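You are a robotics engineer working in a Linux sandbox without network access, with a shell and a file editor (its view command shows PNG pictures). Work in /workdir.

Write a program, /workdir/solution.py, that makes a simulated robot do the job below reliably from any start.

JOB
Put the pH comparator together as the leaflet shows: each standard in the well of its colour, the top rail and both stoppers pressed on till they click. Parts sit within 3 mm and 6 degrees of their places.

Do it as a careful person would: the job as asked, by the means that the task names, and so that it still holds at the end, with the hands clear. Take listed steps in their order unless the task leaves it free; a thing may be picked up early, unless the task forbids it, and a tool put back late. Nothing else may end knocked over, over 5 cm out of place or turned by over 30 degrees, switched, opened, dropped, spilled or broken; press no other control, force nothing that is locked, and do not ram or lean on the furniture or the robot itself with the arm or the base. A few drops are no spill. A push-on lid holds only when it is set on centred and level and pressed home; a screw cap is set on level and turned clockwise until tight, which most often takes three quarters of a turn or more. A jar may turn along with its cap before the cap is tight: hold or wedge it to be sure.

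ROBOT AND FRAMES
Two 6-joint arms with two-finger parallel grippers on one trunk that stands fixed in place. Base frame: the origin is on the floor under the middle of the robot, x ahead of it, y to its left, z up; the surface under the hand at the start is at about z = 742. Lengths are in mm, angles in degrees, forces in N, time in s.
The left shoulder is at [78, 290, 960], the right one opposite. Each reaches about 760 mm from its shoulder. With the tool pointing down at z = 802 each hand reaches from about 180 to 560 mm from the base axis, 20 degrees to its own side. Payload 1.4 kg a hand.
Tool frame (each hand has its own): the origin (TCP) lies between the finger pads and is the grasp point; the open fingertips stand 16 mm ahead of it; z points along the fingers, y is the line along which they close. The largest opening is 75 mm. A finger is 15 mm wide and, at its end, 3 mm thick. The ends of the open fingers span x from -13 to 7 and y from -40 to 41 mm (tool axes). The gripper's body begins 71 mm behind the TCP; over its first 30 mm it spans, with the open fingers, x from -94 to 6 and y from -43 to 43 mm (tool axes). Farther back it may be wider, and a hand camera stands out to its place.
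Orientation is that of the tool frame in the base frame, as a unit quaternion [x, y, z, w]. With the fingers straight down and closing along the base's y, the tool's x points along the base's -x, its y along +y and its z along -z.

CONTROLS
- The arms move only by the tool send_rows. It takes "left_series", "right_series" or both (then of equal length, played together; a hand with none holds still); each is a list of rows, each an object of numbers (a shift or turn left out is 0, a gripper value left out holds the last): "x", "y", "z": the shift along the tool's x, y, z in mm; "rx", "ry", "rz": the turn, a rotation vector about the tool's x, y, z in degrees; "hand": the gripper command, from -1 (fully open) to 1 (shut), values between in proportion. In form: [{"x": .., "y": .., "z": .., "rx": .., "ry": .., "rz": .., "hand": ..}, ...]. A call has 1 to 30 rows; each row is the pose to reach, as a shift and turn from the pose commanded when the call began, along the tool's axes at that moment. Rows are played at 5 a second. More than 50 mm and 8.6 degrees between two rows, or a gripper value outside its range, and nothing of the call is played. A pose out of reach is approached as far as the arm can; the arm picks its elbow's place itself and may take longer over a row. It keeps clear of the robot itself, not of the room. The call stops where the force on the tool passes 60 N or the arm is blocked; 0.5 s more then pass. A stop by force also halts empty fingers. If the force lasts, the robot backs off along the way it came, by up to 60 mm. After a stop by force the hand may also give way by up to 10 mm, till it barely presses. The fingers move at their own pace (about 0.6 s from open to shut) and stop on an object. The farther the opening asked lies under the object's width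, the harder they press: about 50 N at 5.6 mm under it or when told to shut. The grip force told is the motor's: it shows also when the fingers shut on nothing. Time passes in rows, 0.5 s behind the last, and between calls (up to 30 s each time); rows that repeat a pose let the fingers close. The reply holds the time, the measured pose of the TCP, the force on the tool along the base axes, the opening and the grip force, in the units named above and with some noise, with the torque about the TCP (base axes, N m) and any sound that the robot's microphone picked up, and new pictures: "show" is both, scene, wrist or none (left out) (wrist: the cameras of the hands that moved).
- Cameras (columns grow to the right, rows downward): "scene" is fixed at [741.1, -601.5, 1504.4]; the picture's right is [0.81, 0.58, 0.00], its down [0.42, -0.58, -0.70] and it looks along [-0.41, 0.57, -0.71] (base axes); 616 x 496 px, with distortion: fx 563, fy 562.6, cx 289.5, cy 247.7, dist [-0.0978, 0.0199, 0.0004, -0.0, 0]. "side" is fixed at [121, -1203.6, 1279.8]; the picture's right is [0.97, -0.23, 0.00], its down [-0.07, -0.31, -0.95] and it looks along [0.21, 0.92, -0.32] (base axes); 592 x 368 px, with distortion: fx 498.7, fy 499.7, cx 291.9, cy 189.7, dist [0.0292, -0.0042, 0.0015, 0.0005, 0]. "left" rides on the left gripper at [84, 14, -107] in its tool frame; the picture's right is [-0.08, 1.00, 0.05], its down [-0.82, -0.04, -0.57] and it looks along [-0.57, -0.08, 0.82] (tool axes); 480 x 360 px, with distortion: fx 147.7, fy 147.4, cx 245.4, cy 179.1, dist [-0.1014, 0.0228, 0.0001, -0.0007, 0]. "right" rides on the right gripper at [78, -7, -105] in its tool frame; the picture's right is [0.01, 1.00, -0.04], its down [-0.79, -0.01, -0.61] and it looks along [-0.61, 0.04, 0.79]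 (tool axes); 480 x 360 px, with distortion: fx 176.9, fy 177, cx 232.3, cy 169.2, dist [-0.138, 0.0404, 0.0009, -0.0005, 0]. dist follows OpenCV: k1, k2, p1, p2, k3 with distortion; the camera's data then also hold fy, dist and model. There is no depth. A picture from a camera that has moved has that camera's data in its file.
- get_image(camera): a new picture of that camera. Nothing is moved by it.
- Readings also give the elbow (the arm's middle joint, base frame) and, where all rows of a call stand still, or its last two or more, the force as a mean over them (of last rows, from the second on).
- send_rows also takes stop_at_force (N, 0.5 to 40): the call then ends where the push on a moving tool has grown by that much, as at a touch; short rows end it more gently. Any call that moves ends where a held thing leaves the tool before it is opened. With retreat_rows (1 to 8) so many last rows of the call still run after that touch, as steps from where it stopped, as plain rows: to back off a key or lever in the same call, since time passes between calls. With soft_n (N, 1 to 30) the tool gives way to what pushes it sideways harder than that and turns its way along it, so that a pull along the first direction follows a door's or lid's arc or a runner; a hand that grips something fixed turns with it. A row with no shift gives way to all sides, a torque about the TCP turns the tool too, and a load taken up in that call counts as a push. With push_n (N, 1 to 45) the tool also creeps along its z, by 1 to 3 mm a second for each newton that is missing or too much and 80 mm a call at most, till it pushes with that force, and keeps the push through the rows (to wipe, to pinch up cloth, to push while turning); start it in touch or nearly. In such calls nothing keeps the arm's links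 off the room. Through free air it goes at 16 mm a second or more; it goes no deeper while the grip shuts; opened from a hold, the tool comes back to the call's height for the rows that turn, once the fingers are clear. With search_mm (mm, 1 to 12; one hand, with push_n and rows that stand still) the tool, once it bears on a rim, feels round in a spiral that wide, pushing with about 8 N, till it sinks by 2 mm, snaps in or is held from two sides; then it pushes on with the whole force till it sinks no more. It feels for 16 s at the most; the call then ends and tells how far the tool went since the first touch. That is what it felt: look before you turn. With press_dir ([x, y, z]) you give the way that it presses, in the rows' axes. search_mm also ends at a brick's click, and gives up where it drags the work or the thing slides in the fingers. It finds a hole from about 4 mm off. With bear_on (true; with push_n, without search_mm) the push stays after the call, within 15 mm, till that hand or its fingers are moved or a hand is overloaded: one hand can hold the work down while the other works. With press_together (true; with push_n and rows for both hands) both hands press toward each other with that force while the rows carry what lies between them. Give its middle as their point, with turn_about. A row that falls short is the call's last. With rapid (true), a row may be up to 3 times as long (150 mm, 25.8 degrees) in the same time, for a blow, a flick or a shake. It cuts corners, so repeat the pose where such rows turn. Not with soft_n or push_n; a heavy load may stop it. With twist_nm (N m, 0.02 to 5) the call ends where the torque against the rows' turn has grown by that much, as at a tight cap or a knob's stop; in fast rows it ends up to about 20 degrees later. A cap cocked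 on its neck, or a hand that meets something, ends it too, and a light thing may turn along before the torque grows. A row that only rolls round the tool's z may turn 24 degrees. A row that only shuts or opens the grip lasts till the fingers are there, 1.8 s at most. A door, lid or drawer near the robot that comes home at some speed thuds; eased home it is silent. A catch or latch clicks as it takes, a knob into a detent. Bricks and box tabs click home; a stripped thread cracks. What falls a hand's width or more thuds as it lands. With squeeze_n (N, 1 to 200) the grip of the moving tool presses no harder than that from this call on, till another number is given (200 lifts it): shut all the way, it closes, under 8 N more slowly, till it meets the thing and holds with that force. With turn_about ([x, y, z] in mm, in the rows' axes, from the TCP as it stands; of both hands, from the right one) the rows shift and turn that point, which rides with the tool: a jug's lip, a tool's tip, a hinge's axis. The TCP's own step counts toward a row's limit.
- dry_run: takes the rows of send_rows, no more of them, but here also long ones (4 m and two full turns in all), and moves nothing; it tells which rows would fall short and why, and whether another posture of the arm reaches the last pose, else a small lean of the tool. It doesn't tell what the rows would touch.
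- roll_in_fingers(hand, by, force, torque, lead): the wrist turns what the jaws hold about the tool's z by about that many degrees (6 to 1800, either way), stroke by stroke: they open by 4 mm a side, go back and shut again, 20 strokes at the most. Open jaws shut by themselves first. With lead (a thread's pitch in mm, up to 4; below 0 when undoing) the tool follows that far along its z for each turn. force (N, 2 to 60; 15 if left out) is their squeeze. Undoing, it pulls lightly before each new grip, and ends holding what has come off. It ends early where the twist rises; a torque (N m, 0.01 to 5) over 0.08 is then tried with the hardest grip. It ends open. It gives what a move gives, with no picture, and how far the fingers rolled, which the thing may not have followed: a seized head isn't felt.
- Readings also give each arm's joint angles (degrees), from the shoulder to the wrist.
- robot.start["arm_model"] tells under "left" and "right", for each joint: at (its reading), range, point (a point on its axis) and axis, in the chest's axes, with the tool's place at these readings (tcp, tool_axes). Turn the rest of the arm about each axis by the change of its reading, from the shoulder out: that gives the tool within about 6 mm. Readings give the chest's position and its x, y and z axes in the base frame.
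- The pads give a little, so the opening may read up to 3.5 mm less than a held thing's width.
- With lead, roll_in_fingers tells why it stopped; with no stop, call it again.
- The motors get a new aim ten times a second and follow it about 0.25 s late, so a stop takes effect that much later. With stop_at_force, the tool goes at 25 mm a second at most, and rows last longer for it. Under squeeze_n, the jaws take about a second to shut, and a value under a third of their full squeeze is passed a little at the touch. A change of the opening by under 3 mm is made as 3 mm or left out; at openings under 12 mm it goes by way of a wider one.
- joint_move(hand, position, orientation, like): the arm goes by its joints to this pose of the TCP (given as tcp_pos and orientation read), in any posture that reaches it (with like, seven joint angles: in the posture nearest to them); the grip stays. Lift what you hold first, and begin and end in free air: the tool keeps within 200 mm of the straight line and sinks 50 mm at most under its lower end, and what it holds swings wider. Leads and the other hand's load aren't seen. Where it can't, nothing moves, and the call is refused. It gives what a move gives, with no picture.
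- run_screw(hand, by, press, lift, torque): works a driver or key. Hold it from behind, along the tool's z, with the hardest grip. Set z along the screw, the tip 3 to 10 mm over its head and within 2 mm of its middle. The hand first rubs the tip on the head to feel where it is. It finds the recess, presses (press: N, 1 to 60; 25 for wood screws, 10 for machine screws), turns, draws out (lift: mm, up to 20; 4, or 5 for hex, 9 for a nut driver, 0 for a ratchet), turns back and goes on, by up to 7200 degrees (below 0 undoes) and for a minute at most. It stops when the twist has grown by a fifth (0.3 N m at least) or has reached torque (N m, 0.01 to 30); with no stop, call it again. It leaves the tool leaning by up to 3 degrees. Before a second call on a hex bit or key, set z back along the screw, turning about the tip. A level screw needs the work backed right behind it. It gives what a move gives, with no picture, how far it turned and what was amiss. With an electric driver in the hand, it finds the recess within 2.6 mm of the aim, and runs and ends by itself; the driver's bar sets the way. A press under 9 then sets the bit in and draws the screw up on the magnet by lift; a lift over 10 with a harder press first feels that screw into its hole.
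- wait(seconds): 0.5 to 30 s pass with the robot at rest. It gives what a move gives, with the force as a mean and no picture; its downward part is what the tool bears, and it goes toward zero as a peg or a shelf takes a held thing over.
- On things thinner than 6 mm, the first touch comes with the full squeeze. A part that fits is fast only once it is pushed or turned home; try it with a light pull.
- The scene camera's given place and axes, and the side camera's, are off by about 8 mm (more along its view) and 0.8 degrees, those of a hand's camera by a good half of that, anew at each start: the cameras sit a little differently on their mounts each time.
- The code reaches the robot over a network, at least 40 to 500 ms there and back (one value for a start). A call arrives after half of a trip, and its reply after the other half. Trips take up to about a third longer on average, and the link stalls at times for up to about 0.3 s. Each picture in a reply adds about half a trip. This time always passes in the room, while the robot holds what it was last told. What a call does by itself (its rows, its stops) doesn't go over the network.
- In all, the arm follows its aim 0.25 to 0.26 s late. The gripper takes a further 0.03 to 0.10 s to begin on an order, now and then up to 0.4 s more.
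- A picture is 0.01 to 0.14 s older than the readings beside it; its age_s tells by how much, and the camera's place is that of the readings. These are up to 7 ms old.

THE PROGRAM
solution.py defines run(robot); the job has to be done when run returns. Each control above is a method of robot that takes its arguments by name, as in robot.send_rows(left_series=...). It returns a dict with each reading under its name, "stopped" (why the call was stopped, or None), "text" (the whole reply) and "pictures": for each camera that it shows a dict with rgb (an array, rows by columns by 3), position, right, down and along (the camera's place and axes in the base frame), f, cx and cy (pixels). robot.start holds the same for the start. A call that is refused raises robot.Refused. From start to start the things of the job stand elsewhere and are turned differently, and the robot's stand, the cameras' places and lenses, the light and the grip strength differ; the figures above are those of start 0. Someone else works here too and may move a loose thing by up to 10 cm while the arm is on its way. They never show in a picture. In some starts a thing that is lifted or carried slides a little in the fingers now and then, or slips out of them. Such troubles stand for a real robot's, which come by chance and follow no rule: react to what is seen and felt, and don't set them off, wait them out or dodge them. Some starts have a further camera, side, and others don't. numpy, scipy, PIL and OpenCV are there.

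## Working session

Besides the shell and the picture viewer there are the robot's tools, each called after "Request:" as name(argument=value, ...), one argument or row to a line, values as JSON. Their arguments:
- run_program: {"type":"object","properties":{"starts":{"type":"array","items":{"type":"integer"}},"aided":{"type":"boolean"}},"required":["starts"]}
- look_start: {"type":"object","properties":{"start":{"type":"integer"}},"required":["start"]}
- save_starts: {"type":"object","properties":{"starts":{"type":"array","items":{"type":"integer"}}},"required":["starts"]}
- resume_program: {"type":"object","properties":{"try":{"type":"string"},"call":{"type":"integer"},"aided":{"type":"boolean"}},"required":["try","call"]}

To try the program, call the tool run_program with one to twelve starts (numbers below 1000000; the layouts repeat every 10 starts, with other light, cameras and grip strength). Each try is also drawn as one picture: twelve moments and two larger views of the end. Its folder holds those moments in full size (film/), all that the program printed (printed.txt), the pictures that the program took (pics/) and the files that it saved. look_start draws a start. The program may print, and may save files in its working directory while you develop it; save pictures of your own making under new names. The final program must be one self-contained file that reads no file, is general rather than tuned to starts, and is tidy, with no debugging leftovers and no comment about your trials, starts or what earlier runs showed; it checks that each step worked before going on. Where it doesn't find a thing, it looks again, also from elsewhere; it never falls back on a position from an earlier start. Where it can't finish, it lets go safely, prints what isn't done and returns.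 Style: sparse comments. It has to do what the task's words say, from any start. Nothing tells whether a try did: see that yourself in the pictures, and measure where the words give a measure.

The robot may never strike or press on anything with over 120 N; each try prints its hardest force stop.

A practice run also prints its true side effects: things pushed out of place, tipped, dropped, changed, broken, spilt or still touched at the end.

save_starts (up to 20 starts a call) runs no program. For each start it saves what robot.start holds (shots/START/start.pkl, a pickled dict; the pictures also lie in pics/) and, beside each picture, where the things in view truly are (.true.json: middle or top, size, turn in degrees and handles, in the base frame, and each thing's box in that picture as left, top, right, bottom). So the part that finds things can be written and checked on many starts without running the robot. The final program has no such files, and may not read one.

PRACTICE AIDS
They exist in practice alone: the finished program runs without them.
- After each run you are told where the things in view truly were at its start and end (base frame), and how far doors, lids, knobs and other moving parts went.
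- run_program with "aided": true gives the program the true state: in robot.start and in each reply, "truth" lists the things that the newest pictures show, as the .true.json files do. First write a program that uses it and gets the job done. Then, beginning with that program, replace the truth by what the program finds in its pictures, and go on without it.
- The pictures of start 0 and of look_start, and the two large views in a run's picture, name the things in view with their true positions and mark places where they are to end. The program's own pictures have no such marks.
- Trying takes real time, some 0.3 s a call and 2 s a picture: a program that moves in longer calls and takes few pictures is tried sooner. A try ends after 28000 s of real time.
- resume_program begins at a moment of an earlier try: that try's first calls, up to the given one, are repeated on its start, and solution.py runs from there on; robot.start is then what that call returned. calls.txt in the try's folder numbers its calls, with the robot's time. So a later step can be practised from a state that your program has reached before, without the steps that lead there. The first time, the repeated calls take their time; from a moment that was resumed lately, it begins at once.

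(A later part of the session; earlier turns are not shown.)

```bash
cd /workdir && cat src/d_arm.py src/e_plan.py
```

```text
# ---------------------------------------------------------------- arms

JOINTS = [0, 1, 3, 4, 5, 6]


class Linkage:
    """Closed-form kinematics of one arm in the base frame, for single poses or stacks of them."""

    def __init__(self, model, chest):
        self.rest, self.limits = np.array(model["at"])[JOINTS], np.array(model["range"])[JOINTS].T
        P, A = np.array(model["point"])[JOINTS] + chest, np.array(model["axis"])[JOINTS]
        R = Rotation.from_matrix(np.transpose(model["tool_axes"])).as_matrix()
        self.foot, self.swing = P[0], heading(P[3] - P[0])
        out = about(2, self.swing)[:, 0]
        wrist = P[4] + A[4] * ((P[5] - P[4]) @ A[4])
        self.wrist = (wrist - model["tcp"] - chest) @ R
        self.links = np.diff([(p - P[0]) @ (out + 1j * UP) for p in (*P[:4], wrist)])
        self.sign = np.sign([A[0, 2], *(A[1:4] @ np.cross(UP, out)), A[4] @ out, -A[5] @ R[:, 2]])
        self.bend = self.wrist_angles(self.swing, R)
        self.limits[0, 2] = self.rest[2] - np.angle(self.links[1] / self.links[2], deg=True) + 7

    @staticmethod
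    def wrist_angles(swing, R):
        M = about(2, -swing) @ R @ DOWN
        return np.degrees(np.stack([np.arctan2(M[..., 0, 2], M[..., 2, 2]), -np.arcsin(np.clip(M[..., 1, 2], -1, 1)),
                                    np.arctan2(M[..., 1, 0], M[..., 1, 1])], -1))

    def chain(self, q, stretch=0):
        """Upper arm, forearm and wrist link as complex numbers, outward + i * up."""
        d = (q - self.rest) * self.sign
        return self.links[1:] * (1 + stretch / abs(self.links[1:])) * np.exp(-1j * np.radians(np.cumsum(d[..., 1:4], -1)))

    def forward(self, q, stretch=0):
        d = (q - self.rest) * self.sign
        w = self.links[0] + self.chain(q, stretch).sum(-1)
        Z = about(2, self.swing + d[..., 0])
        R = (Z @ about(1, self.bend[0] + d[..., 1:4].sum(-1)) @ about(0, self.bend[1] + d[..., 4])
             @ about(2, self.bend[2] + d[..., 5]) @ DOWN)
        return pose(self.foot + Z[..., 0] * w.real[..., None] + UP * w.imag[..., None] - R @ self.wrist, R)

    def inverse(self, T, stretch=0):
        upper, fore, last = self.links[1:] * (1 + stretch / abs(self.links[1:]))
        w = T[..., :3, 3] + T[..., :3, :3] @ self.wrist - self.foot
        bend = wrap(self.wrist_angles(heading(w), T[..., :3, :3]) - self.bend)
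        z = np.hypot(w[..., 0], w[..., 1]) + 1j * w[..., 2] - self.links[0] - last * np.exp(-1j * np.radians(bend[..., 0]))
        cosine = (abs(z) ** 2 + abs(upper) ** 2 - abs(fore) ** 2) / (2 * abs(z) * abs(upper))
        elbow = z / abs(z) * abs(upper) * np.exp(1j * np.arccos(np.clip(cosine, -1, 1)))
        a, b = -np.angle(elbow / upper, deg=True), -np.angle((z - elbow) / fore, deg=True)
        d = np.stack([heading(w) - self.swing, a, b - a, bend[..., 0] - b, bend[..., 1], bend[..., 2]], -1)
        return self.rest + d * self.sign

    def loads(self, q):
        """Rough gravity torques on the joints, N m."""
        upper, fore, last = np.moveaxis(self.chain(q).real, -1, 0) / 1000
        lean = -0.4 * np.sin(np.radians(self.bend[1] + (q[..., 4] - self.rest[4]) * self.sign[4]))
        return np.stack([0 * last, 30 * upper + 19 * fore + 19 * last, 19 * (fore + last), 19 * last, lean, 0 * last], -1) * self.sign

    def room(self, q):
        return np.minimum(q - self.limits[0], self.limits[1] - q).min(-1)


# An arm's unknowns: joint zeros, backlash, sag, link lengths, camera mount, stand and the kit's scale.
ZERO, PLAY, SAG, STRETCH, MOUNT, STAND, SCALE = np.s_[0:6, 6:12, 12:18, 18:21, 21:27, 27:33, 33]
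GUESS = np.r_[[0] * 6, 0.17, 0.1, 0.05, 0.05, 0.1, 0.08, 0, 0.08, 0, 0.5, 0.85, 0, [0] * 13, 1.0, 0, 1.02]
DOUBT = np.r_[2, 2, 2, 3, 3, 3, [0.06] * 6, 0.01, 0.07, 0.12, 0.3, 0.4, 0.01, [1.2] * 3, [4] * 3, [0.5] * 3,
              20, 20, 15, 0.5, 0.6, 3, 0.05]
JITTER = np.diag(np.square([0.5, 0.5, 0.5, 0.14, 0.14, 0.14]))
# How far each joint trails its command when it last turned down (first row) or up, degrees.
DRAG = np.array([[-0.45, -1.8, -1.3, -0.75, -0.85, -0.8], [0.45, 1.5, 0.8, 0.75, 0.85, 0.8]])
STIFFNESS = np.array([80, 80, 80, 10, 10, 10]) * 1000 * np.radians(1) ** 2
ROW_KEYS = ("x", "y", "z", "rx", "ry", "rz")


class Arm:
    """One arm: a self-calibrating model of where it truly is, and moves that allow for joint friction."""

    def __init__(self, robot, side):
        self.robot, self.side = robot, side
        self.linkage = Linkage(robot.start["arm_model"][side], np.array(robot.start["chest position"]))
        self.x, self.spread, self.sightings = GUESS.copy(), np.diag(DOUBT ** 2), []
        self.kit = pose()
        self.drag, self.lag = DRAG.copy(), np.zeros(6)
        self.held = self.grip = None
        self.read(robot.start)
        self.command, self.synced = self.reading, False
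        self.bracket = inv(self.reading) @ View(robot.start["pictures"][side]).T

    def read(self, reply):
        def get(key):
            return np.array(reply[f"{self.side}_{key}"], float)

        told = pose(get("tcp_pos"), Rotation.from_quat(get("orientation")).as_matrix())
        q = get("joint angles")[JOINTS]
        r, A = jacobian(lambda x: np.r_[(x - q) / 0.04, offset(self.linkage.forward(x), told) / 0.08], q)
        self.q = q - np.linalg.lstsq(A, r, rcond=None)[0]
        self.reading = self.linkage.forward(self.q)
        self.gap, self.force, self.reply = float(get("finger_gap")), get("wrist_force"), reply

    def tool_at(self, q, lag, x):
        true = q + x[ZERO] - x[PLAY] * lag + x[SAG] * self.linkage.loads(q)
        T = inv(nudged(self.kit, x[STAND])) @ self.linkage.forward(true, x[STRETCH])
        T[..., :3, 3] /= x[SCALE]
        return T

    def camera_on_tool(self, x):
        T = nudged(self.bracket, x[MOUNT])
        T[:3, 3] /= x[SCALE]
        return T

    @property
    def tool(self):
        return self.tool_at(self.q, self.lag, self.x)

    @property
    def foot(self):
        return apply(inv(nudged(self.kit, self.x[STAND])), self.linkage.foot) / self.x[SCALE]

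    def joints_for(self, T):
        T = nudged(self.kit, self.x[STAND]) @ pose(T[..., :3, 3] * self.x[SCALE], T[..., :3, :3])
        q = self.linkage.inverse(T, self.x[STRETCH]) - self.x[ZERO]
        return q - self.x[SAG] * self.linkage.loads(q - self.x[SAG] * self.linkage.loads(q))

    def room(self, T):
        """Degrees left to the nearest joint limit at these tool poses."""
        return self.linkage.room(self.joints_for(T))

    # -- seeing

    def hand_mask(self, view):
        mask, back = np.zeros_like(view.mask), inv(nudged(self.bracket, self.x[MOUNT]))

        def fill(points, grow):
            u = view.lens(apply(back, points))[:, None] + grow * circle(0, 1, 8)[:, :2]
            cv2.fillConvexPoly(mask, cv2.convexHull(u.reshape(-1, 2).round().astype(np.int32)), 255)

        for side, k in itertools.product((-1, 1), range(len(FINGER) - 1)):
            fill([(x, side * (self.gap / 2 + t), z) for z, x0, x1, thick in FINGER[k:k + 2]
                  for x in (x0, x1) for t in (0, thick)], 2.5 + 1.5 * k)
        fill(grid((-90, 10), np.linspace(-47, 47, 5), (-62, -101)).T, 9)
        fill(grid((-70, -15), (-30, 30), (-100, -130, -150)).T, 9)
        return mask

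    def predict(self, q, lag, T):
        """How far camera pose T is from the model's, and the model's derivative by its unknowns."""
        r, A = jacobian(lambda x: offset(T, self.tool_at(q, lag, x) @ self.camera_on_tool(x)), self.x, 1e-4)
        return r, -A

    def look(self, block, parts, touching):
        """Take a picture and find the camera's pose from block and board; in free air, learn from it."""
        view = View(self.robot.get_image(camera=self.side)["pictures"][self.side])
        view.mask = self.hand_mask(view)
        view.T = guess = self.tool @ self.camera_on_tool(self.x)
        A = self.predict(self.q, self.lag, guess)[1]
        spread = A @ self.spread @ A.T + JITTER * (9 if touching else 1)
        seen = locate_camera(view, spread, block, parts, len(self.sightings) < 8)
        if seen and not touching:
            soften = inv(np.eye(6) + seen[0] @ JITTER)
            self.learn((self.q, self.lag, guess, soften @ seen[0], soften @ seen[1]))
        view.tool = view.T @ inv(self.camera_on_tool(self.x))
        view.error = offset(view.tool, self.tool)
        return view

    def learn(self, sighting):
        self.sightings.append(sighting)
        anew = len(self.sightings) <= 12
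        for _ in range(3 if anew else 1):
            H = np.diag(DOUBT ** -2.0) if anew else inv(self.spread)
            b = H @ (GUESS - self.x) * anew
            for q, lag, T, info, pull in self.sightings if anew else [sighting]:
                r, A = self.predict(q, lag, T)
                H, b = H + A.T @ info @ A, b + A.T @ (info @ r + pull)
            self.spread = inv(H)
            self.x = self.x + self.spread @ b

    # -- moving

    def send(self, commands, gap=None, **options):
        """Play joint commands as rows. Rows count from the last commanded pose, so that is tracked."""
        commands = np.clip(commands, self.linkage.limits[0] + 1, self.linkage.limits[1] - 1)
        poses = [self.command]
        for T in self.linkage.forward(commands):
            last, d = poses[-1], offset(T, poses[-1])
            n = 1 + int(max(norm(d[:3]) / 48, norm(d[3:]) / 8.3))
            poses += [nudged(last, d * (k + 1) / n) for k in range(n)]
        hand = {} if gap is None else {"hand": float(np.clip(1 - gap / 37.5, -1, 1))}
        for first in range(1, len(poses), 30):
            steps = [offset(inv(self.command) @ T, pose()) for T in poses[first:first + 30]]
            steps = [np.r_[s[:3].round(1), s[3:].round(2)] for s in steps]
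            rows = [dict(zip(ROW_KEYS, map(float, s)), **hand) for s in steps]
            self.read(self.robot.send_rows(**{self.side + "_series": rows}, **options))
            self.command = self.command @ nudged(pose(), steps[-1])
            if self.reply["stopped"] or "push_n" in options or "out of reach" in self.reply["text"]:
                self.command, self.synced = self.reading, False
                break
            trail = self.linkage.inverse(self.command) - self.q
            self.lag = np.where(trail > 0.5 * self.drag[1], 1, np.where(trail < 0.5 * self.drag[0], -1, self.lag))
        return self.reply

    def sync(self, q=None):
        """Give an absolute command, after which the commanded pose is known exactly."""
        q = np.clip(self.q if q is None else q, self.linkage.limits[0] + 3, self.linkage.limits[1] - 3)
        T = self.linkage.forward(q)
        p, quat = T[:3, 3].round(1), Rotation.from_matrix(T[:3, :3]).as_quat().round(3)
        self.read(self.robot.joint_move(hand=self.side, position=p.tolist(), orientation=quat.tolist(),
                                        like=np.insert(q, 2, 0).tolist()))
        self.synced = not self.reply["stopped"]
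        self.command = pose(p, Rotation.from_quat(quat).as_matrix()) if self.synced else self.reading

    def follow(self, path, gap=None, rest=2, **options):
        """Take the joints along path, leading each by its drag in the way that it is about to turn."""
        path = np.array(path)
        start = self.q - self.x[PLAY] * self.lag
        way, last = np.zeros_like(path), start
        for k, q in enumerate(path):
            way[k] = np.sign(q - last) * (abs(q - last) > 0.06)
            last = np.where(way[k] != 0, q, last)
        for k in range(len(path) - 2, -1, -1):
            way[k] = np.where(way[k] != 0, way[k], way[k + 1])
        for k in range(1, len(path)):
            way[k] = np.where(way[k] != 0, way[k], way[k - 1])
        lead = self.drag.mean(0) + way * np.ptp(self.drag, axis=0) / 2 + self.x[PLAY] * np.where(way, way, self.lag)
        reply = self.send(np.pad(path + lead, ((0, rest), (0, 0)), "edge"), gap, **options)
        if self.synced and not options:
            trail = np.clip((path[-1] + lead[-1] - self.q) / DRAG, 0.5, 1.7) * DRAG
            self.drag = np.where(way[-1] * DRAG > 0, 0.3 * self.drag + 0.7 * trail, self.drag)
        return reply

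    def arc(self, A, B, pace):
        """Joint path from tool pose A to B that sweeps round the arm's foot; pace is units a row."""
        a, b = A[:3, 3] - self.foot, B[:3, 3] - self.foot
        sweep = wrap(heading(b) - heading(a))
        b, twist = about(2, -sweep) @ b, offset(pose(R=about(2, -sweep) @ B[:3, :3]), A)[3:]
        qa, qb = self.joints_for(A), self.joints_for(B)
        n = int(max(norm(B[:3, 3] - A[:3, 3]), 6 * (norm(twist) + abs(sweep)), 6 * abs(qb - qa)[5]) / pace * 1.5) + 2
        t = np.arange(1, n + 1) / n
        t = t * t * (3 - 2 * t)
        T = self.tool_at(qa + t[:, None] * (qb - qa), 0, self.x)
        p = self.foot + (about(2, sweep * t) @ (a + t[:, None] * (b - a))[..., None])[..., 0]
        for share in (1, 0.5, 0):
            path = self.joints_for(shifted(T, share * (p - T[:, :3, 3])))
            if self.linkage.room(path).min() > min(2, self.linkage.room(qa), self.linkage.room(qb)) - 0.5:
                break
        return path

    def move(self, *goals, pace=35, gap=None, **options):
        stops = [self.tool, *goals]
        return self.follow(np.concatenate([self.arc(A, B, pace) for A, B in zip(stops, goals)]), gap, **options)

    def levers(self, q, point):
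        """How a point of the tool's frame moves with each joint, units a degree."""
        return jacobian(lambda q: apply(self.tool_at(q, 0, self.x), point), q)[1]

    def settle(self, T, points, tolerance, tries=6):
        """Come down on pose T until these points of the tool's frame are within tolerance of their places.

        Small corrections make the joints stick and jump, so each try lifts off and brings all of them in sliding.
        """
        q = self.joints_for(T)
        J = self.levers(q, np.mean(points, axis=0))
        back = np.r_[0.5, 0.9 * np.sign(J[2, 1:3]), 0, 0, 0.7]
        back[3:5] = np.clip(np.linalg.solve(J[:2, 3:5], -J[:2] @ back), -3, 3)
        for k in range(tries + 1):
            miss = norm((apply(T, points) - apply(self.tool, points)) * [1, 1, 0.6], axis=1).max()
            print(round(miss, 1), end=' ')
            if miss < tolerance or k == tries:
                return miss < tolerance
            self.follow(np.r_[np.linspace(self.q, q + back, 4)[1:], np.linspace(q + back, q, 9)], rest=3)

    def press(self, point, forces):
        """Bear straight down with a point of the tool, a force at a time, yielding each reply. Eases off after."""
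        start = last = self.linkage.inverse(self.command)
        for force in (*forces, 0):
            command = start - force * self.levers(self.q, point)[2] / STIFFNESS
            yield self.send(np.pad(np.linspace(last, command, 5)[1:], ((0, 2), (0, 0)), "edge"))
            last = command

    def fingers(self, gap, **options):
        row = {"hand": float(np.clip(1 - gap / 37.5, -1, 1))}
        self.read(self.robot.send_rows(**{self.side + "_series": [row] * 2}, **options))

    def hang(self, T):
        """How far the hand and its load reach below the tool's origin."""
        X = hand_points(self, self.gap)
        if self.held:
            X = np.r_[X, apply(self.grip, self.held.corners)]
        return T[2, 3] - apply(T, X)[:, 2].min()

    def travel(self, T, gap=None):
        """Go to T over the top of everything."""
        if not self.synced:
            self.sync()
        high = [shifted(P, UP * max(0, SAFE_Z + self.hang(P) - P[2, 3])) for P in (self.tool, T)]
        return self.move(*high, T, gap=gap)

    def park(self):
        """Draw back to the arm's own side, high over the bench."""
        side = np.sign(self.linkage.foot[1])
        self.sync(self.linkage.inverse(pose(self.linkage.foot + [190, 170 * side, 50], aim(40 * side))))

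    def viewpoints(self, target, heights, rolls=(0,), sides=(0,)):
        """Reachable tool poses whose camera has target in the free part of its picture."""
        yaw, pitch, roll, ahead, side, height = grid(range(-100, 101, 20), (-20, -10, 0, 15, 30, 45), rolls,
                                                     (2, 10, 18), sides, heights)
        R = aim(heading(target - self.foot) + yaw, pitch, roll)
        ray = (R @ about(1, -ahead) @ about(0, side))[:, :, 2]
        eye = target + ray * ((height - target[2]) / np.minimum(ray[:, 2], -0.1))[:, None]
        T = pose(eye - R @ self.camera_on_tool(self.x)[:3, 3], R)
        good = (self.room(T) > 6) & (T[:, 2, 3] > SAFE_Z + 16) & (norm(T[:, :2, 3] - self.foot[:2], axis=1) > 190)
        return T[good], eye[good], np.c_[yaw, pitch, ahead][good]


# ---------------------------------------------------------------- planning

# For each kind: the height that the fingers reach down from, and how deep under it they may pinch.
PINCHES = {"screen": (56, (12,)), "standard": (57, (7, 9.5)), "rail": (20.2, (5.5,)), "cell": (48.3, (7, 10)),
           "stopper": (18.5, (5.3,)), "bottle": (36.6, (6.5,))}


def floor_at(p):
    return np.where(BOARD.distance(np.asarray(p) * [1, 1, 0] - UP) < 0, 0.0, TABLE_Z)


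def hand_points(arm, gap):
    points = []
    for z in (16, 11, 5, -1, -7, -15, -25, -35, -45, -53, -60):
        x0, x1, thick = (np.interp(-z, -FINGER[:, 0], FINGER[:, k]) for k in (1, 2, 3))
        ys = np.outer((-1, 1), (gap / 2, gap / 2 + thick)).ravel()
        points.append(grid(np.linspace(x0, x1, 2 + int((x1 - x0) / 9)), ys, (z,)).T)
    points += [grid(np.linspace(-94, 7, 8), np.linspace(-45, 45, 7), (-65,)).T, grid((-94, 7), (-45, 0, 45), (-101,)).T,
               grid((-75, -13), (-30, 30), (-140, -200)).T, grid((25, 45), (-12, 12), (-100,)).T,
               grid(*[(-15, 0, 15)] * 3).T + arm.bracket[:3, 3] + [6, 0, -6]]
    return np.concatenate(points) / arm.x[SCALE]


def clearance(X, things):
    """For each set of points, the least distance to the things, the bench and the leaflet behind it."""
    d = np.minimum(X[..., 2] - TABLE_Z, 0.85 * (165 + 0.6 * X[..., 2] - X[..., 0]))
    low = X[..., 2] < SAFE_Z + 10
    if low.any():
        P = X[low]
        middle, span = P.mean(0), norm(P - P.mean(0), axis=1).max() + 20
        d[low] = np.min([d[low], BOARD.distance(P)] + [t.distance(P) for t in things if t.distance(middle) < span], axis=0)
    return d.min(-1)


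def grips(part):
    """Tool poses in the part's frame, and what each costs."""
    top, depths = PINCHES[part.kind]
    pitch, depth, along = grid((-20, -10, 0, 8, 15, 21, 27, 33, 39, 45, 50), depths,
                               (0,) if part.round else range(-90, 91, 15))
    R = aim(90 + 0 * pitch, pitch)
    pinch = np.c_[2 - 0.364 * depth, 0 * depth, 16 - depth]
    T = pose(np.c_[0 * along, along, top - depth] - (R @ pinch[..., None])[..., 0], R)
    return T, ((pitch - 15) / 15) ** 2 + 0.3 * (max(depths) - depth) + (along / 30) ** 2


def turns(part):
    """The turns that leave a part as it is."""
    return pose(R=about(2, np.arange(0, 360, 10 if part.round else 180)))


def stances(arm, part, holds, things, margins):
    """For each hold on the part as it stands: the cost, tool pose and opening of the best way round."""
    T = part.T @ turns(part)[:, None] @ holds
    q = arm.joints_for(T)
    room = arm.linkage.room(q)
    room = np.minimum(room, arm.room(shifted(T, UP * max(25, 75 - part.T[2, 3]))) + 1.5)
    ok = room > 3
    cost = np.full((len(margins), *room.shape), np.inf)
    for k, margin in enumerate(margins):
        free = margin if things is None else clearance(apply(T[ok], hand_points(arm, 2 * (part.radius + margin))), things)
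        tight = 30 / np.maximum(np.minimum(free, margin + 3), 1e-3) ** 2 + 15 / margin ** 2
        cost[k, ok] = np.where(free > 0.8, tight + (8 / room[ok]) ** 2 + (q[ok][:, 5] / 90) ** 2, np.inf)
    k, i = np.divmod(cost.reshape(-1, len(holds)).argmin(0), len(T))
    j = np.arange(len(holds))
    return cost[k, i, j], T[i, j], 2 * (part.radius + np.take(margins, k)) * arm.x[SCALE]


def best_carry(arms, part, goal, things):
    """The cheapest way for one of the arms to take a part to goal: cost, arm, tool pose, opening."""
    holds, price = grips(part)
    ways = []
    for arm in arms:
        cost, T, gap = stances(arm, part, holds, things, (3, 5, 8))
        cost = cost + price + stances(arm, part.at(goal), holds, things, (3,))[0]
        k = cost.argmin()
        ways.append((cost[k], arm, T[k], gap[k]))
    return min(ways, key=lambda way: way[0])
```

```bash
cd /workdir && cat src/f_job.py src/x_full.py src/z_dev.py
```

```text
# ---------------------------------------------------------------- the job

# The parts in the leaflet's order: name, where its foot ends, and the height of the opening it enters.
STEPS = ([("opal screen", (15.45, 0, 8), 25.5)]
         + [(name + " standard", (0, ring[1], 8), 26) for name, ring in zip(HUES, RINGS)]
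         + [("top rail", (0, 0, 57.7), 66.4)]
         + [(name + " cell", (-40.3, y, 5), 20) for name, y in (("middle", 14.9), ("outer", 74.8))]
         + [(name + " stopper", (-40.3, y, 46), 53.3) for name, y in (("middle", 14.9), ("outer", 74.8))]
         + [("indicator bottle", (-40.3, -67.4, 5), 20)])


def hsv(rgb):
    return cv2.cvtColor(np.float32([[rgb]]), cv2.COLOR_RGB2HSV)[0, 0]


def looks_right(part, views, others):
    """Whether the colours at the part's pose are the part's own."""
    (hue, tint, light), side = (hsv(colour(views, part, share * part.height, others)) for share in (1, 0.65))
    if part.kind == "rail":
        return 0 < light < 140
    if part.kind == "bottle":
        return tint > 0.3 and abs(wrap(hue)) < 25
    if part.kind == "standard" and (side[1] < 0.33 or min(HUES, key=lambda c: abs(wrap(HUES[c] - side[0]))) not in part.name):
        return False
    return tint < 0.26 and light > 115


class Job:
    def __init__(self, robot):
        self.robot = robot
        self.arms = [Arm(robot, side) for side in ("left", "right")]
        self.parts = [Thing(name, *SHAPES[name.split()[-1]]) for name, _, _ in STEPS]
        for part, (_, seat, mouth) in zip(self.parts, STEPS):
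            part.seat, part.mouth = pose(seat), mouth
        self.block = BLOCK.at(pose())
        self.block.spread = np.diag([0.3, 0.3, 0.1]) ** 2
        self.active, self.seated = None, []

    def others(self, part=None):
        return [RACKS, self.block] + [p for p in self.parts if p is not part and p.T is not None]

    def look(self, arm, touching=False):
        if arm.held:
            arm.held.T = arm.tool @ arm.grip
        if self.block.distance(arm.tool[:3, 3]) < 70 and len(arm.sightings) > 8:
            self.block.spread = np.diag([2, 2, 0.7]) ** 2
        view = arm.look(self.block, self.others()[2:], touching)
        for part in self.seated:
            part.T = self.block.T @ part.seat
        return view

    def use(self, arm):
        if self.active not in (None, arm):
            self.active.travel(self.active.tool)
            self.active.park()
        self.active = arm

    # -- finding things

    def find_block(self):
        for camera in ("scene", "side"):
            view = View(self.robot.get_image(camera=camera)["pictures"][camera])
            rings = find_rings(view, (520, 0, 772), 480, range(-40, 41, 2))
            if rings:
                X = view.on_plane(np.array(list(rings.values())), 772)
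                step, middle = np.polyfit(np.array(list(rings)) - 3, X, 1)
                return pose(middle - 26 * UP, about(2, heading(step) - 90))

    def calibrate(self, arm):
        """Look at the block from postures as unlike each other as can be."""
        self.use(arm)
        T, eye, _ = arm.viewpoints(RINGS[3] - [15, 0, 0], (170, 200, 240, 280), (-25, 0, 25), (-25, 0, 25))
        far = norm(eye - RINGS[3], axis=1)
        keep = (far < max(330, far.min() + 90)) & (T[:, 2, 3] > SAFE_Z + 40)
        T, far = T[keep], far[keep]
        q = arm.joints_for(T) * [2, 1, 0.7, 1, 1.5, 0.7]
        novelty = -far - 4 * abs(q[:, 5])
        taken, views = [], []
        while len(arm.sightings) < 8:
            if len(taken) == 16:
                raise Trouble(f"the {arm.side} hand's camera can't make out the block")
            taken.append(novelty.argmax())
            arm.move(T[taken[-1]])
            views.append(self.look(arm))
            novelty = np.min([norm(q - q[k], axis=1) for k in taken], axis=0) - 0.15 * far - 999 * (arm.room(T) < 4)
        return [view for view in views if view.support]

    def scan(self, targets, height=235):
        """Pictures of the targets, each from the arm that gets nearest over it."""
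        shots = {arm: [] for arm in sorted(self.arms, key=lambda arm: arm is not self.active)}
        for target in np.array(targets, float):
            choices = []
            for arm in shots:
                T, eye, angles = arm.viewpoints(target, (height,))
                cost = norm(eye[:, :2] - target[:2], axis=1) + abs(angles[:, 0]) + 4 * abs(angles[:, 2] - 10)
                choices += [(c + 60 * (arm is not self.active), arm, t) for c, t in zip(cost, T)]
            if choices:
                _, arm, T = min(choices, key=lambda choice: choice[0])
                shots[arm].append(T)
        views = []
        for arm, poses in shots.items():
            for T in poses:
                self.use(arm)
                arm.travel(T, gap=75)
                views.append(self.look(arm))
        return views

    def recognise(self, views, lo, hi):
        """Give poses to the parts that have none, from the views of the region between two corners."""
        xs, ys = np.arange(lo[0], hi[0]), np.arange(lo[1], hi[1])
        for kind in ("rail", "screen", "bottle", "standard", "stopper", "cell"):
            wanted = [p for p in self.parts if p.kind == kind and p.T is None]
            for _, T, near in self.candidates(wanted[0], views, xs, ys) if wanted else ():
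                for part in wanted:
                    if part.T is None and self.is_free(part.at(T)) and looks_right(part.at(T), near, self.others()):
                        part.T = T

    def is_free(self, part):
        top = apply(part.T, [0, 0, 0.8 * part.height])
        return min(thing.distance(top) for thing in self.others()) > min(part.radius, 6) - 1

    def candidates(self, part, views, xs, ys):
        """Upright poses at which the views show the part's shape, the clearest first."""
        top, found = part.solids[-1 if part.round else 0].hi, []
        outline = circle(0, top[0], 64) if part.round else rectangle(-top[0], top[0], -top[1], top[1], 0, 1)
        doubt = {"rail": (3, 5, 3, 1, 0, 2), "screen": (3, 5, 0.5, 0.3, 0, 2)}.get(part.kind, (3, 3, 0, 0, 0, 0))
        for z in (1, -5) if part.kind == "rail" else (0, TABLE_Z):
            edges = edge_map(views, z + part.height, xs, ys)
            for score, i, j, yaw in outline_peaks(edges, outline, range(0, 1 if part.round else 180, 2), 30 if part.round else 4):
                guess = part.at(pose((xs[i], ys[j], z), about(2, yaw)))
                rim = BOARD.distance(guess.middle * [1, 1, 0] - 3.8 * UP)
                if score > 0.25 and (rim < 3 if z == 0 else rim > -3 or not part.round) and self.is_free(guess):
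                    near = sorted((v for v in views if v.clear(v.project(guess.middle))), key=lambda v: norm(v.eye - guess.middle))[:6]
                    T, support = fit_pose(guess, near, self.others(), doubt) if near else (None, 0)
                    found.append((score * support, T, near))
        return sorted((f for f in found if f[0] > 0.1), key=lambda f: -f[0])

    def survey(self, views=()):
        targets = [(x, y, 20) for k, y in enumerate(range(-420, 400, 125)) for x in (30, -90, -200)[::(-1) ** k]]
        self.recognise([*views, *self.scan(targets)], (-290, -560), (170, 480))

    def prepare(self):
        for arm in self.arms:
            arm.park()
        kit = self.find_block()
        views = []
        for arm in self.arms:
            arm.kit = kit
            views += self.calibrate(arm)
        self.survey(views)

    # -- handling

    def check(self, part, view):
        """Update a standing part's pose from a close view."""
        doubt = (3, 3, 0, 0, 0, 0) if part.round else (3, 3, 0.5, 0, 0, 1)
        T, support = fit_pose(part, [view], self.others(part), doubt, (4, 3, 2, 2))
        print('check', offset(T, part.T)[[0, 1, 5]].round(1), round(support, 2), round(view.support, 2), end=' ')
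        part.T = T

    def pick(self, arm, part, T, gap):
        self.use(arm)
        hold = inv(part.T) @ T
        arm.travel(shifted(T, 40 * UP), gap)
        arm.settle(shifted(T, 40 * UP), [TIP], 1.5)
        view = self.look(arm)
        self.check(part, view)
        T = nudged(part.T @ hold, -view.error)
        arm.move(T, pace=15)
        arm.settle(T, [TIP], 1.5)
        view = self.look(arm)
        self.check(part, view)
        arm.fingers(0)
        print('gap', arm.gap, end=' ')
        view = self.look(arm, True)
        self.check(part, view)
        arm.held, arm.grip = part, inv(view.tool) @ part.T
        print('grip', offset(arm.grip, inv(hold)))
        arm.move(shifted(arm.tool, 30 * UP), pace=12)

    def in_hand(self, arm, touching=False):
        part, view = arm.held, self.look(arm, touching)
        part.T, support = fit_pose(part.at(view.tool @ arm.grip), [view], self.others(part), (0.5, 0.5, 0.5, 0.3, 0.5, 0.3), axes=view.tool)
        print('\n  in hand', offset(inv(view.tool) @ part.T, arm.grip).round(1), round(support, 2), end=' ')
        arm.grip = inv(view.tool) @ part.T
        return view

    def insert(self, arm):
        part = arm.held
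        self.in_hand(arm)
        T = stances(arm, part.at(self.block.T @ part.seat), inv(arm.grip)[None], self.others(part), (3,))[1][0]
        seat = inv(self.block.T) @ T @ arm.grip
        depth = part.mouth - seat[2, 3]

        def tool(above):
            return nudged(shifted(self.block.T @ seat @ inv(arm.grip), (depth + above) * UP), -view.error)

        def where():
            return (apply(inv(self.block.T) @ nudged(arm.tool, view.error) @ arm.grip, part.feet) - apply(seat, part.feet) - depth * UP)[:2 - part.round].ravel().round(1)

        arm.travel(shifted(T, (depth + 12) * UP))
        for attempt in range(6):
            view = self.in_hand(arm)
            feet = apply(arm.grip, part.feet)
            arm.settle(tool(3), feet, 0.8)
            print('at', where(), end=' ')
            arm.move(shifted(arm.tool, -10 * UP), pace=3)
            view = self.look(arm, True)
            print('then', where(), arm.force, end=' ')
            if where()[2::3].max() < -2.5:
                break
            arm.move(shifted(arm.tool, 12 * UP), pace=8)
        arm.move(shifted(arm.tool, (tool(-depth - 4)[2, 3] - arm.tool[2, 3]) * UP), pace=4)
        view = self.look(arm, True)
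        print('\n  seated', where(), arm.force, 'block', offset(self.block.T, pose())[[0, 1, 5]].round(1), [l for l in arm.reply['text'].split('\n') if not l.startswith(('left', 'right', 'chest', 'clock'))])
        arm.fingers(arm.gap + 7)
        arm.held = None
        self.seated.append(part)
        arm.move(shifted(arm.tool, 45 * UP), pace=10)
        self.verify(arm, part)

    def verify(self, arm, part):
        view = self.look(arm)
        T, support = fit_pose(part, [view], self.others(part), (0.2, 0.2 if part.round else 1, 5, 0 if part.round else 1, 0, 0), (5, 4, 3, 2))
        print('  verify', offset(T, part.T).round(1), round(support, 2))
        return T

    def press_home(self, arm, part, y):
        top = apply(self.verify(arm, part), (0, y, part.height))
        yaw, pitch = grid(range(-180, 180, 10), range(5, 50, 3))
        R = aim(yaw, pitch)
        T = pose(top - R @ TIP, R)
        cost = pitch + abs(arm.joints_for(T)[:, 5]) + 999 * (np.minimum(arm.room(T), arm.room(shifted(T, 30 * UP))) < 8)
        T = T[cost.argmin()]
        arm.travel(shifted(T, 15 * UP), 0)
        view = self.look(arm)
        T = nudged(T, -view.error)
        arm.settle(shifted(T, 4 * UP), [TIP], 1.5)
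        arm.move(shifted(T, -2 * UP), pace=3)
        for reply in arm.press(TIP, range(4, 44, 5)):
            print('   ', arm.force, (apply(nudged(arm.tool, view.error), TIP) - top).round(1), [l for l in arm.reply['text'].split('\n') if not l.startswith(('left', 'right', 'chest', 'clock'))])
            if not arm.synced:
                break
        arm.move(shifted(arm.tool, 40 * UP), pace=10)
        self.verify(arm, part)

def main(robot):
    job = Job(robot); DEV['job'] = job
    job.prepare()
    for part in job.parts:
        c, arm, T, gap = best_carry(job.arms, part, job.block.T @ part.seat, job.others(part))
        print(part.name, arm.side, round(180 - tilt(T)), end=' ')
        job.pick(arm, part, T, gap)
        job.insert(arm)
        if part.kind in ('rail', 'stopper'): job.press_home(arm, part, 0)
    job.use(None)

DEV = {}


def run(robot):
    import pickle, traceback, time
    np.set_printoptions(suppress=True, precision=2, linewidth=220)
    log = [("start", {}, robot.start)]

    class Spy:
        start, Refused = robot.start, robot.Refused

        def __getattr__(self, name):
            def call(**k):
                o = getattr(robot, name)(**k)
                log.append((name, k, o))
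                return o
            return call
    DEV['log'] = log
    views, moves = [], []
    look, send = Arm.look, Arm.send

    def spy_look(self, *a, **k):
        v = look(self, *a, **k)
        v.index = len(log) - 1
        views.append(dict(i=len(log) - 1, side=self.side, T=v.T, tool=v.tool, q=self.q, lag=self.lag, x=self.x, gap=self.gap, support=v.support, kit=self.kit, model=self.tool, bracket=self.bracket,
                          held=self.held and self.held.name, grip=self.grip, block=a[0].T, parts={p.name: p.T for p in a[1]}))
        return v

    def spy_send(self, commands, *a, **k):
        q0 = self.q
        o = send(self, commands, *a, **k)
        moves.append(dict(i=len(log) - 1, side=self.side, q0=q0, cmd=np.array(commands), q=self.q, loads=self.linkage.loads(self.q), synced=self.synced, tool=self.tool, force=self.force))
        return o
    Arm.look, Arm.send = spy_look, spy_send
    t0 = time.process_time()
    import contextlib
    with open('out.txt', 'w') as fh:
        try:
            with contextlib.redirect_stdout(fh):
                main(Spy())
        except BaseException:
            fh.write(traceback.format_exc())
            print(traceback.format_exc()[-300:])
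    print(DEV.get('summary', ''), end=' ')
    print('cpu', round(time.process_time() - t0), 'pics', len(views))
    pickle.dump(dict(log=log, views=views, moves=moves, notes=DEV.get('notes')), open("log.pkl", "wb"))
```

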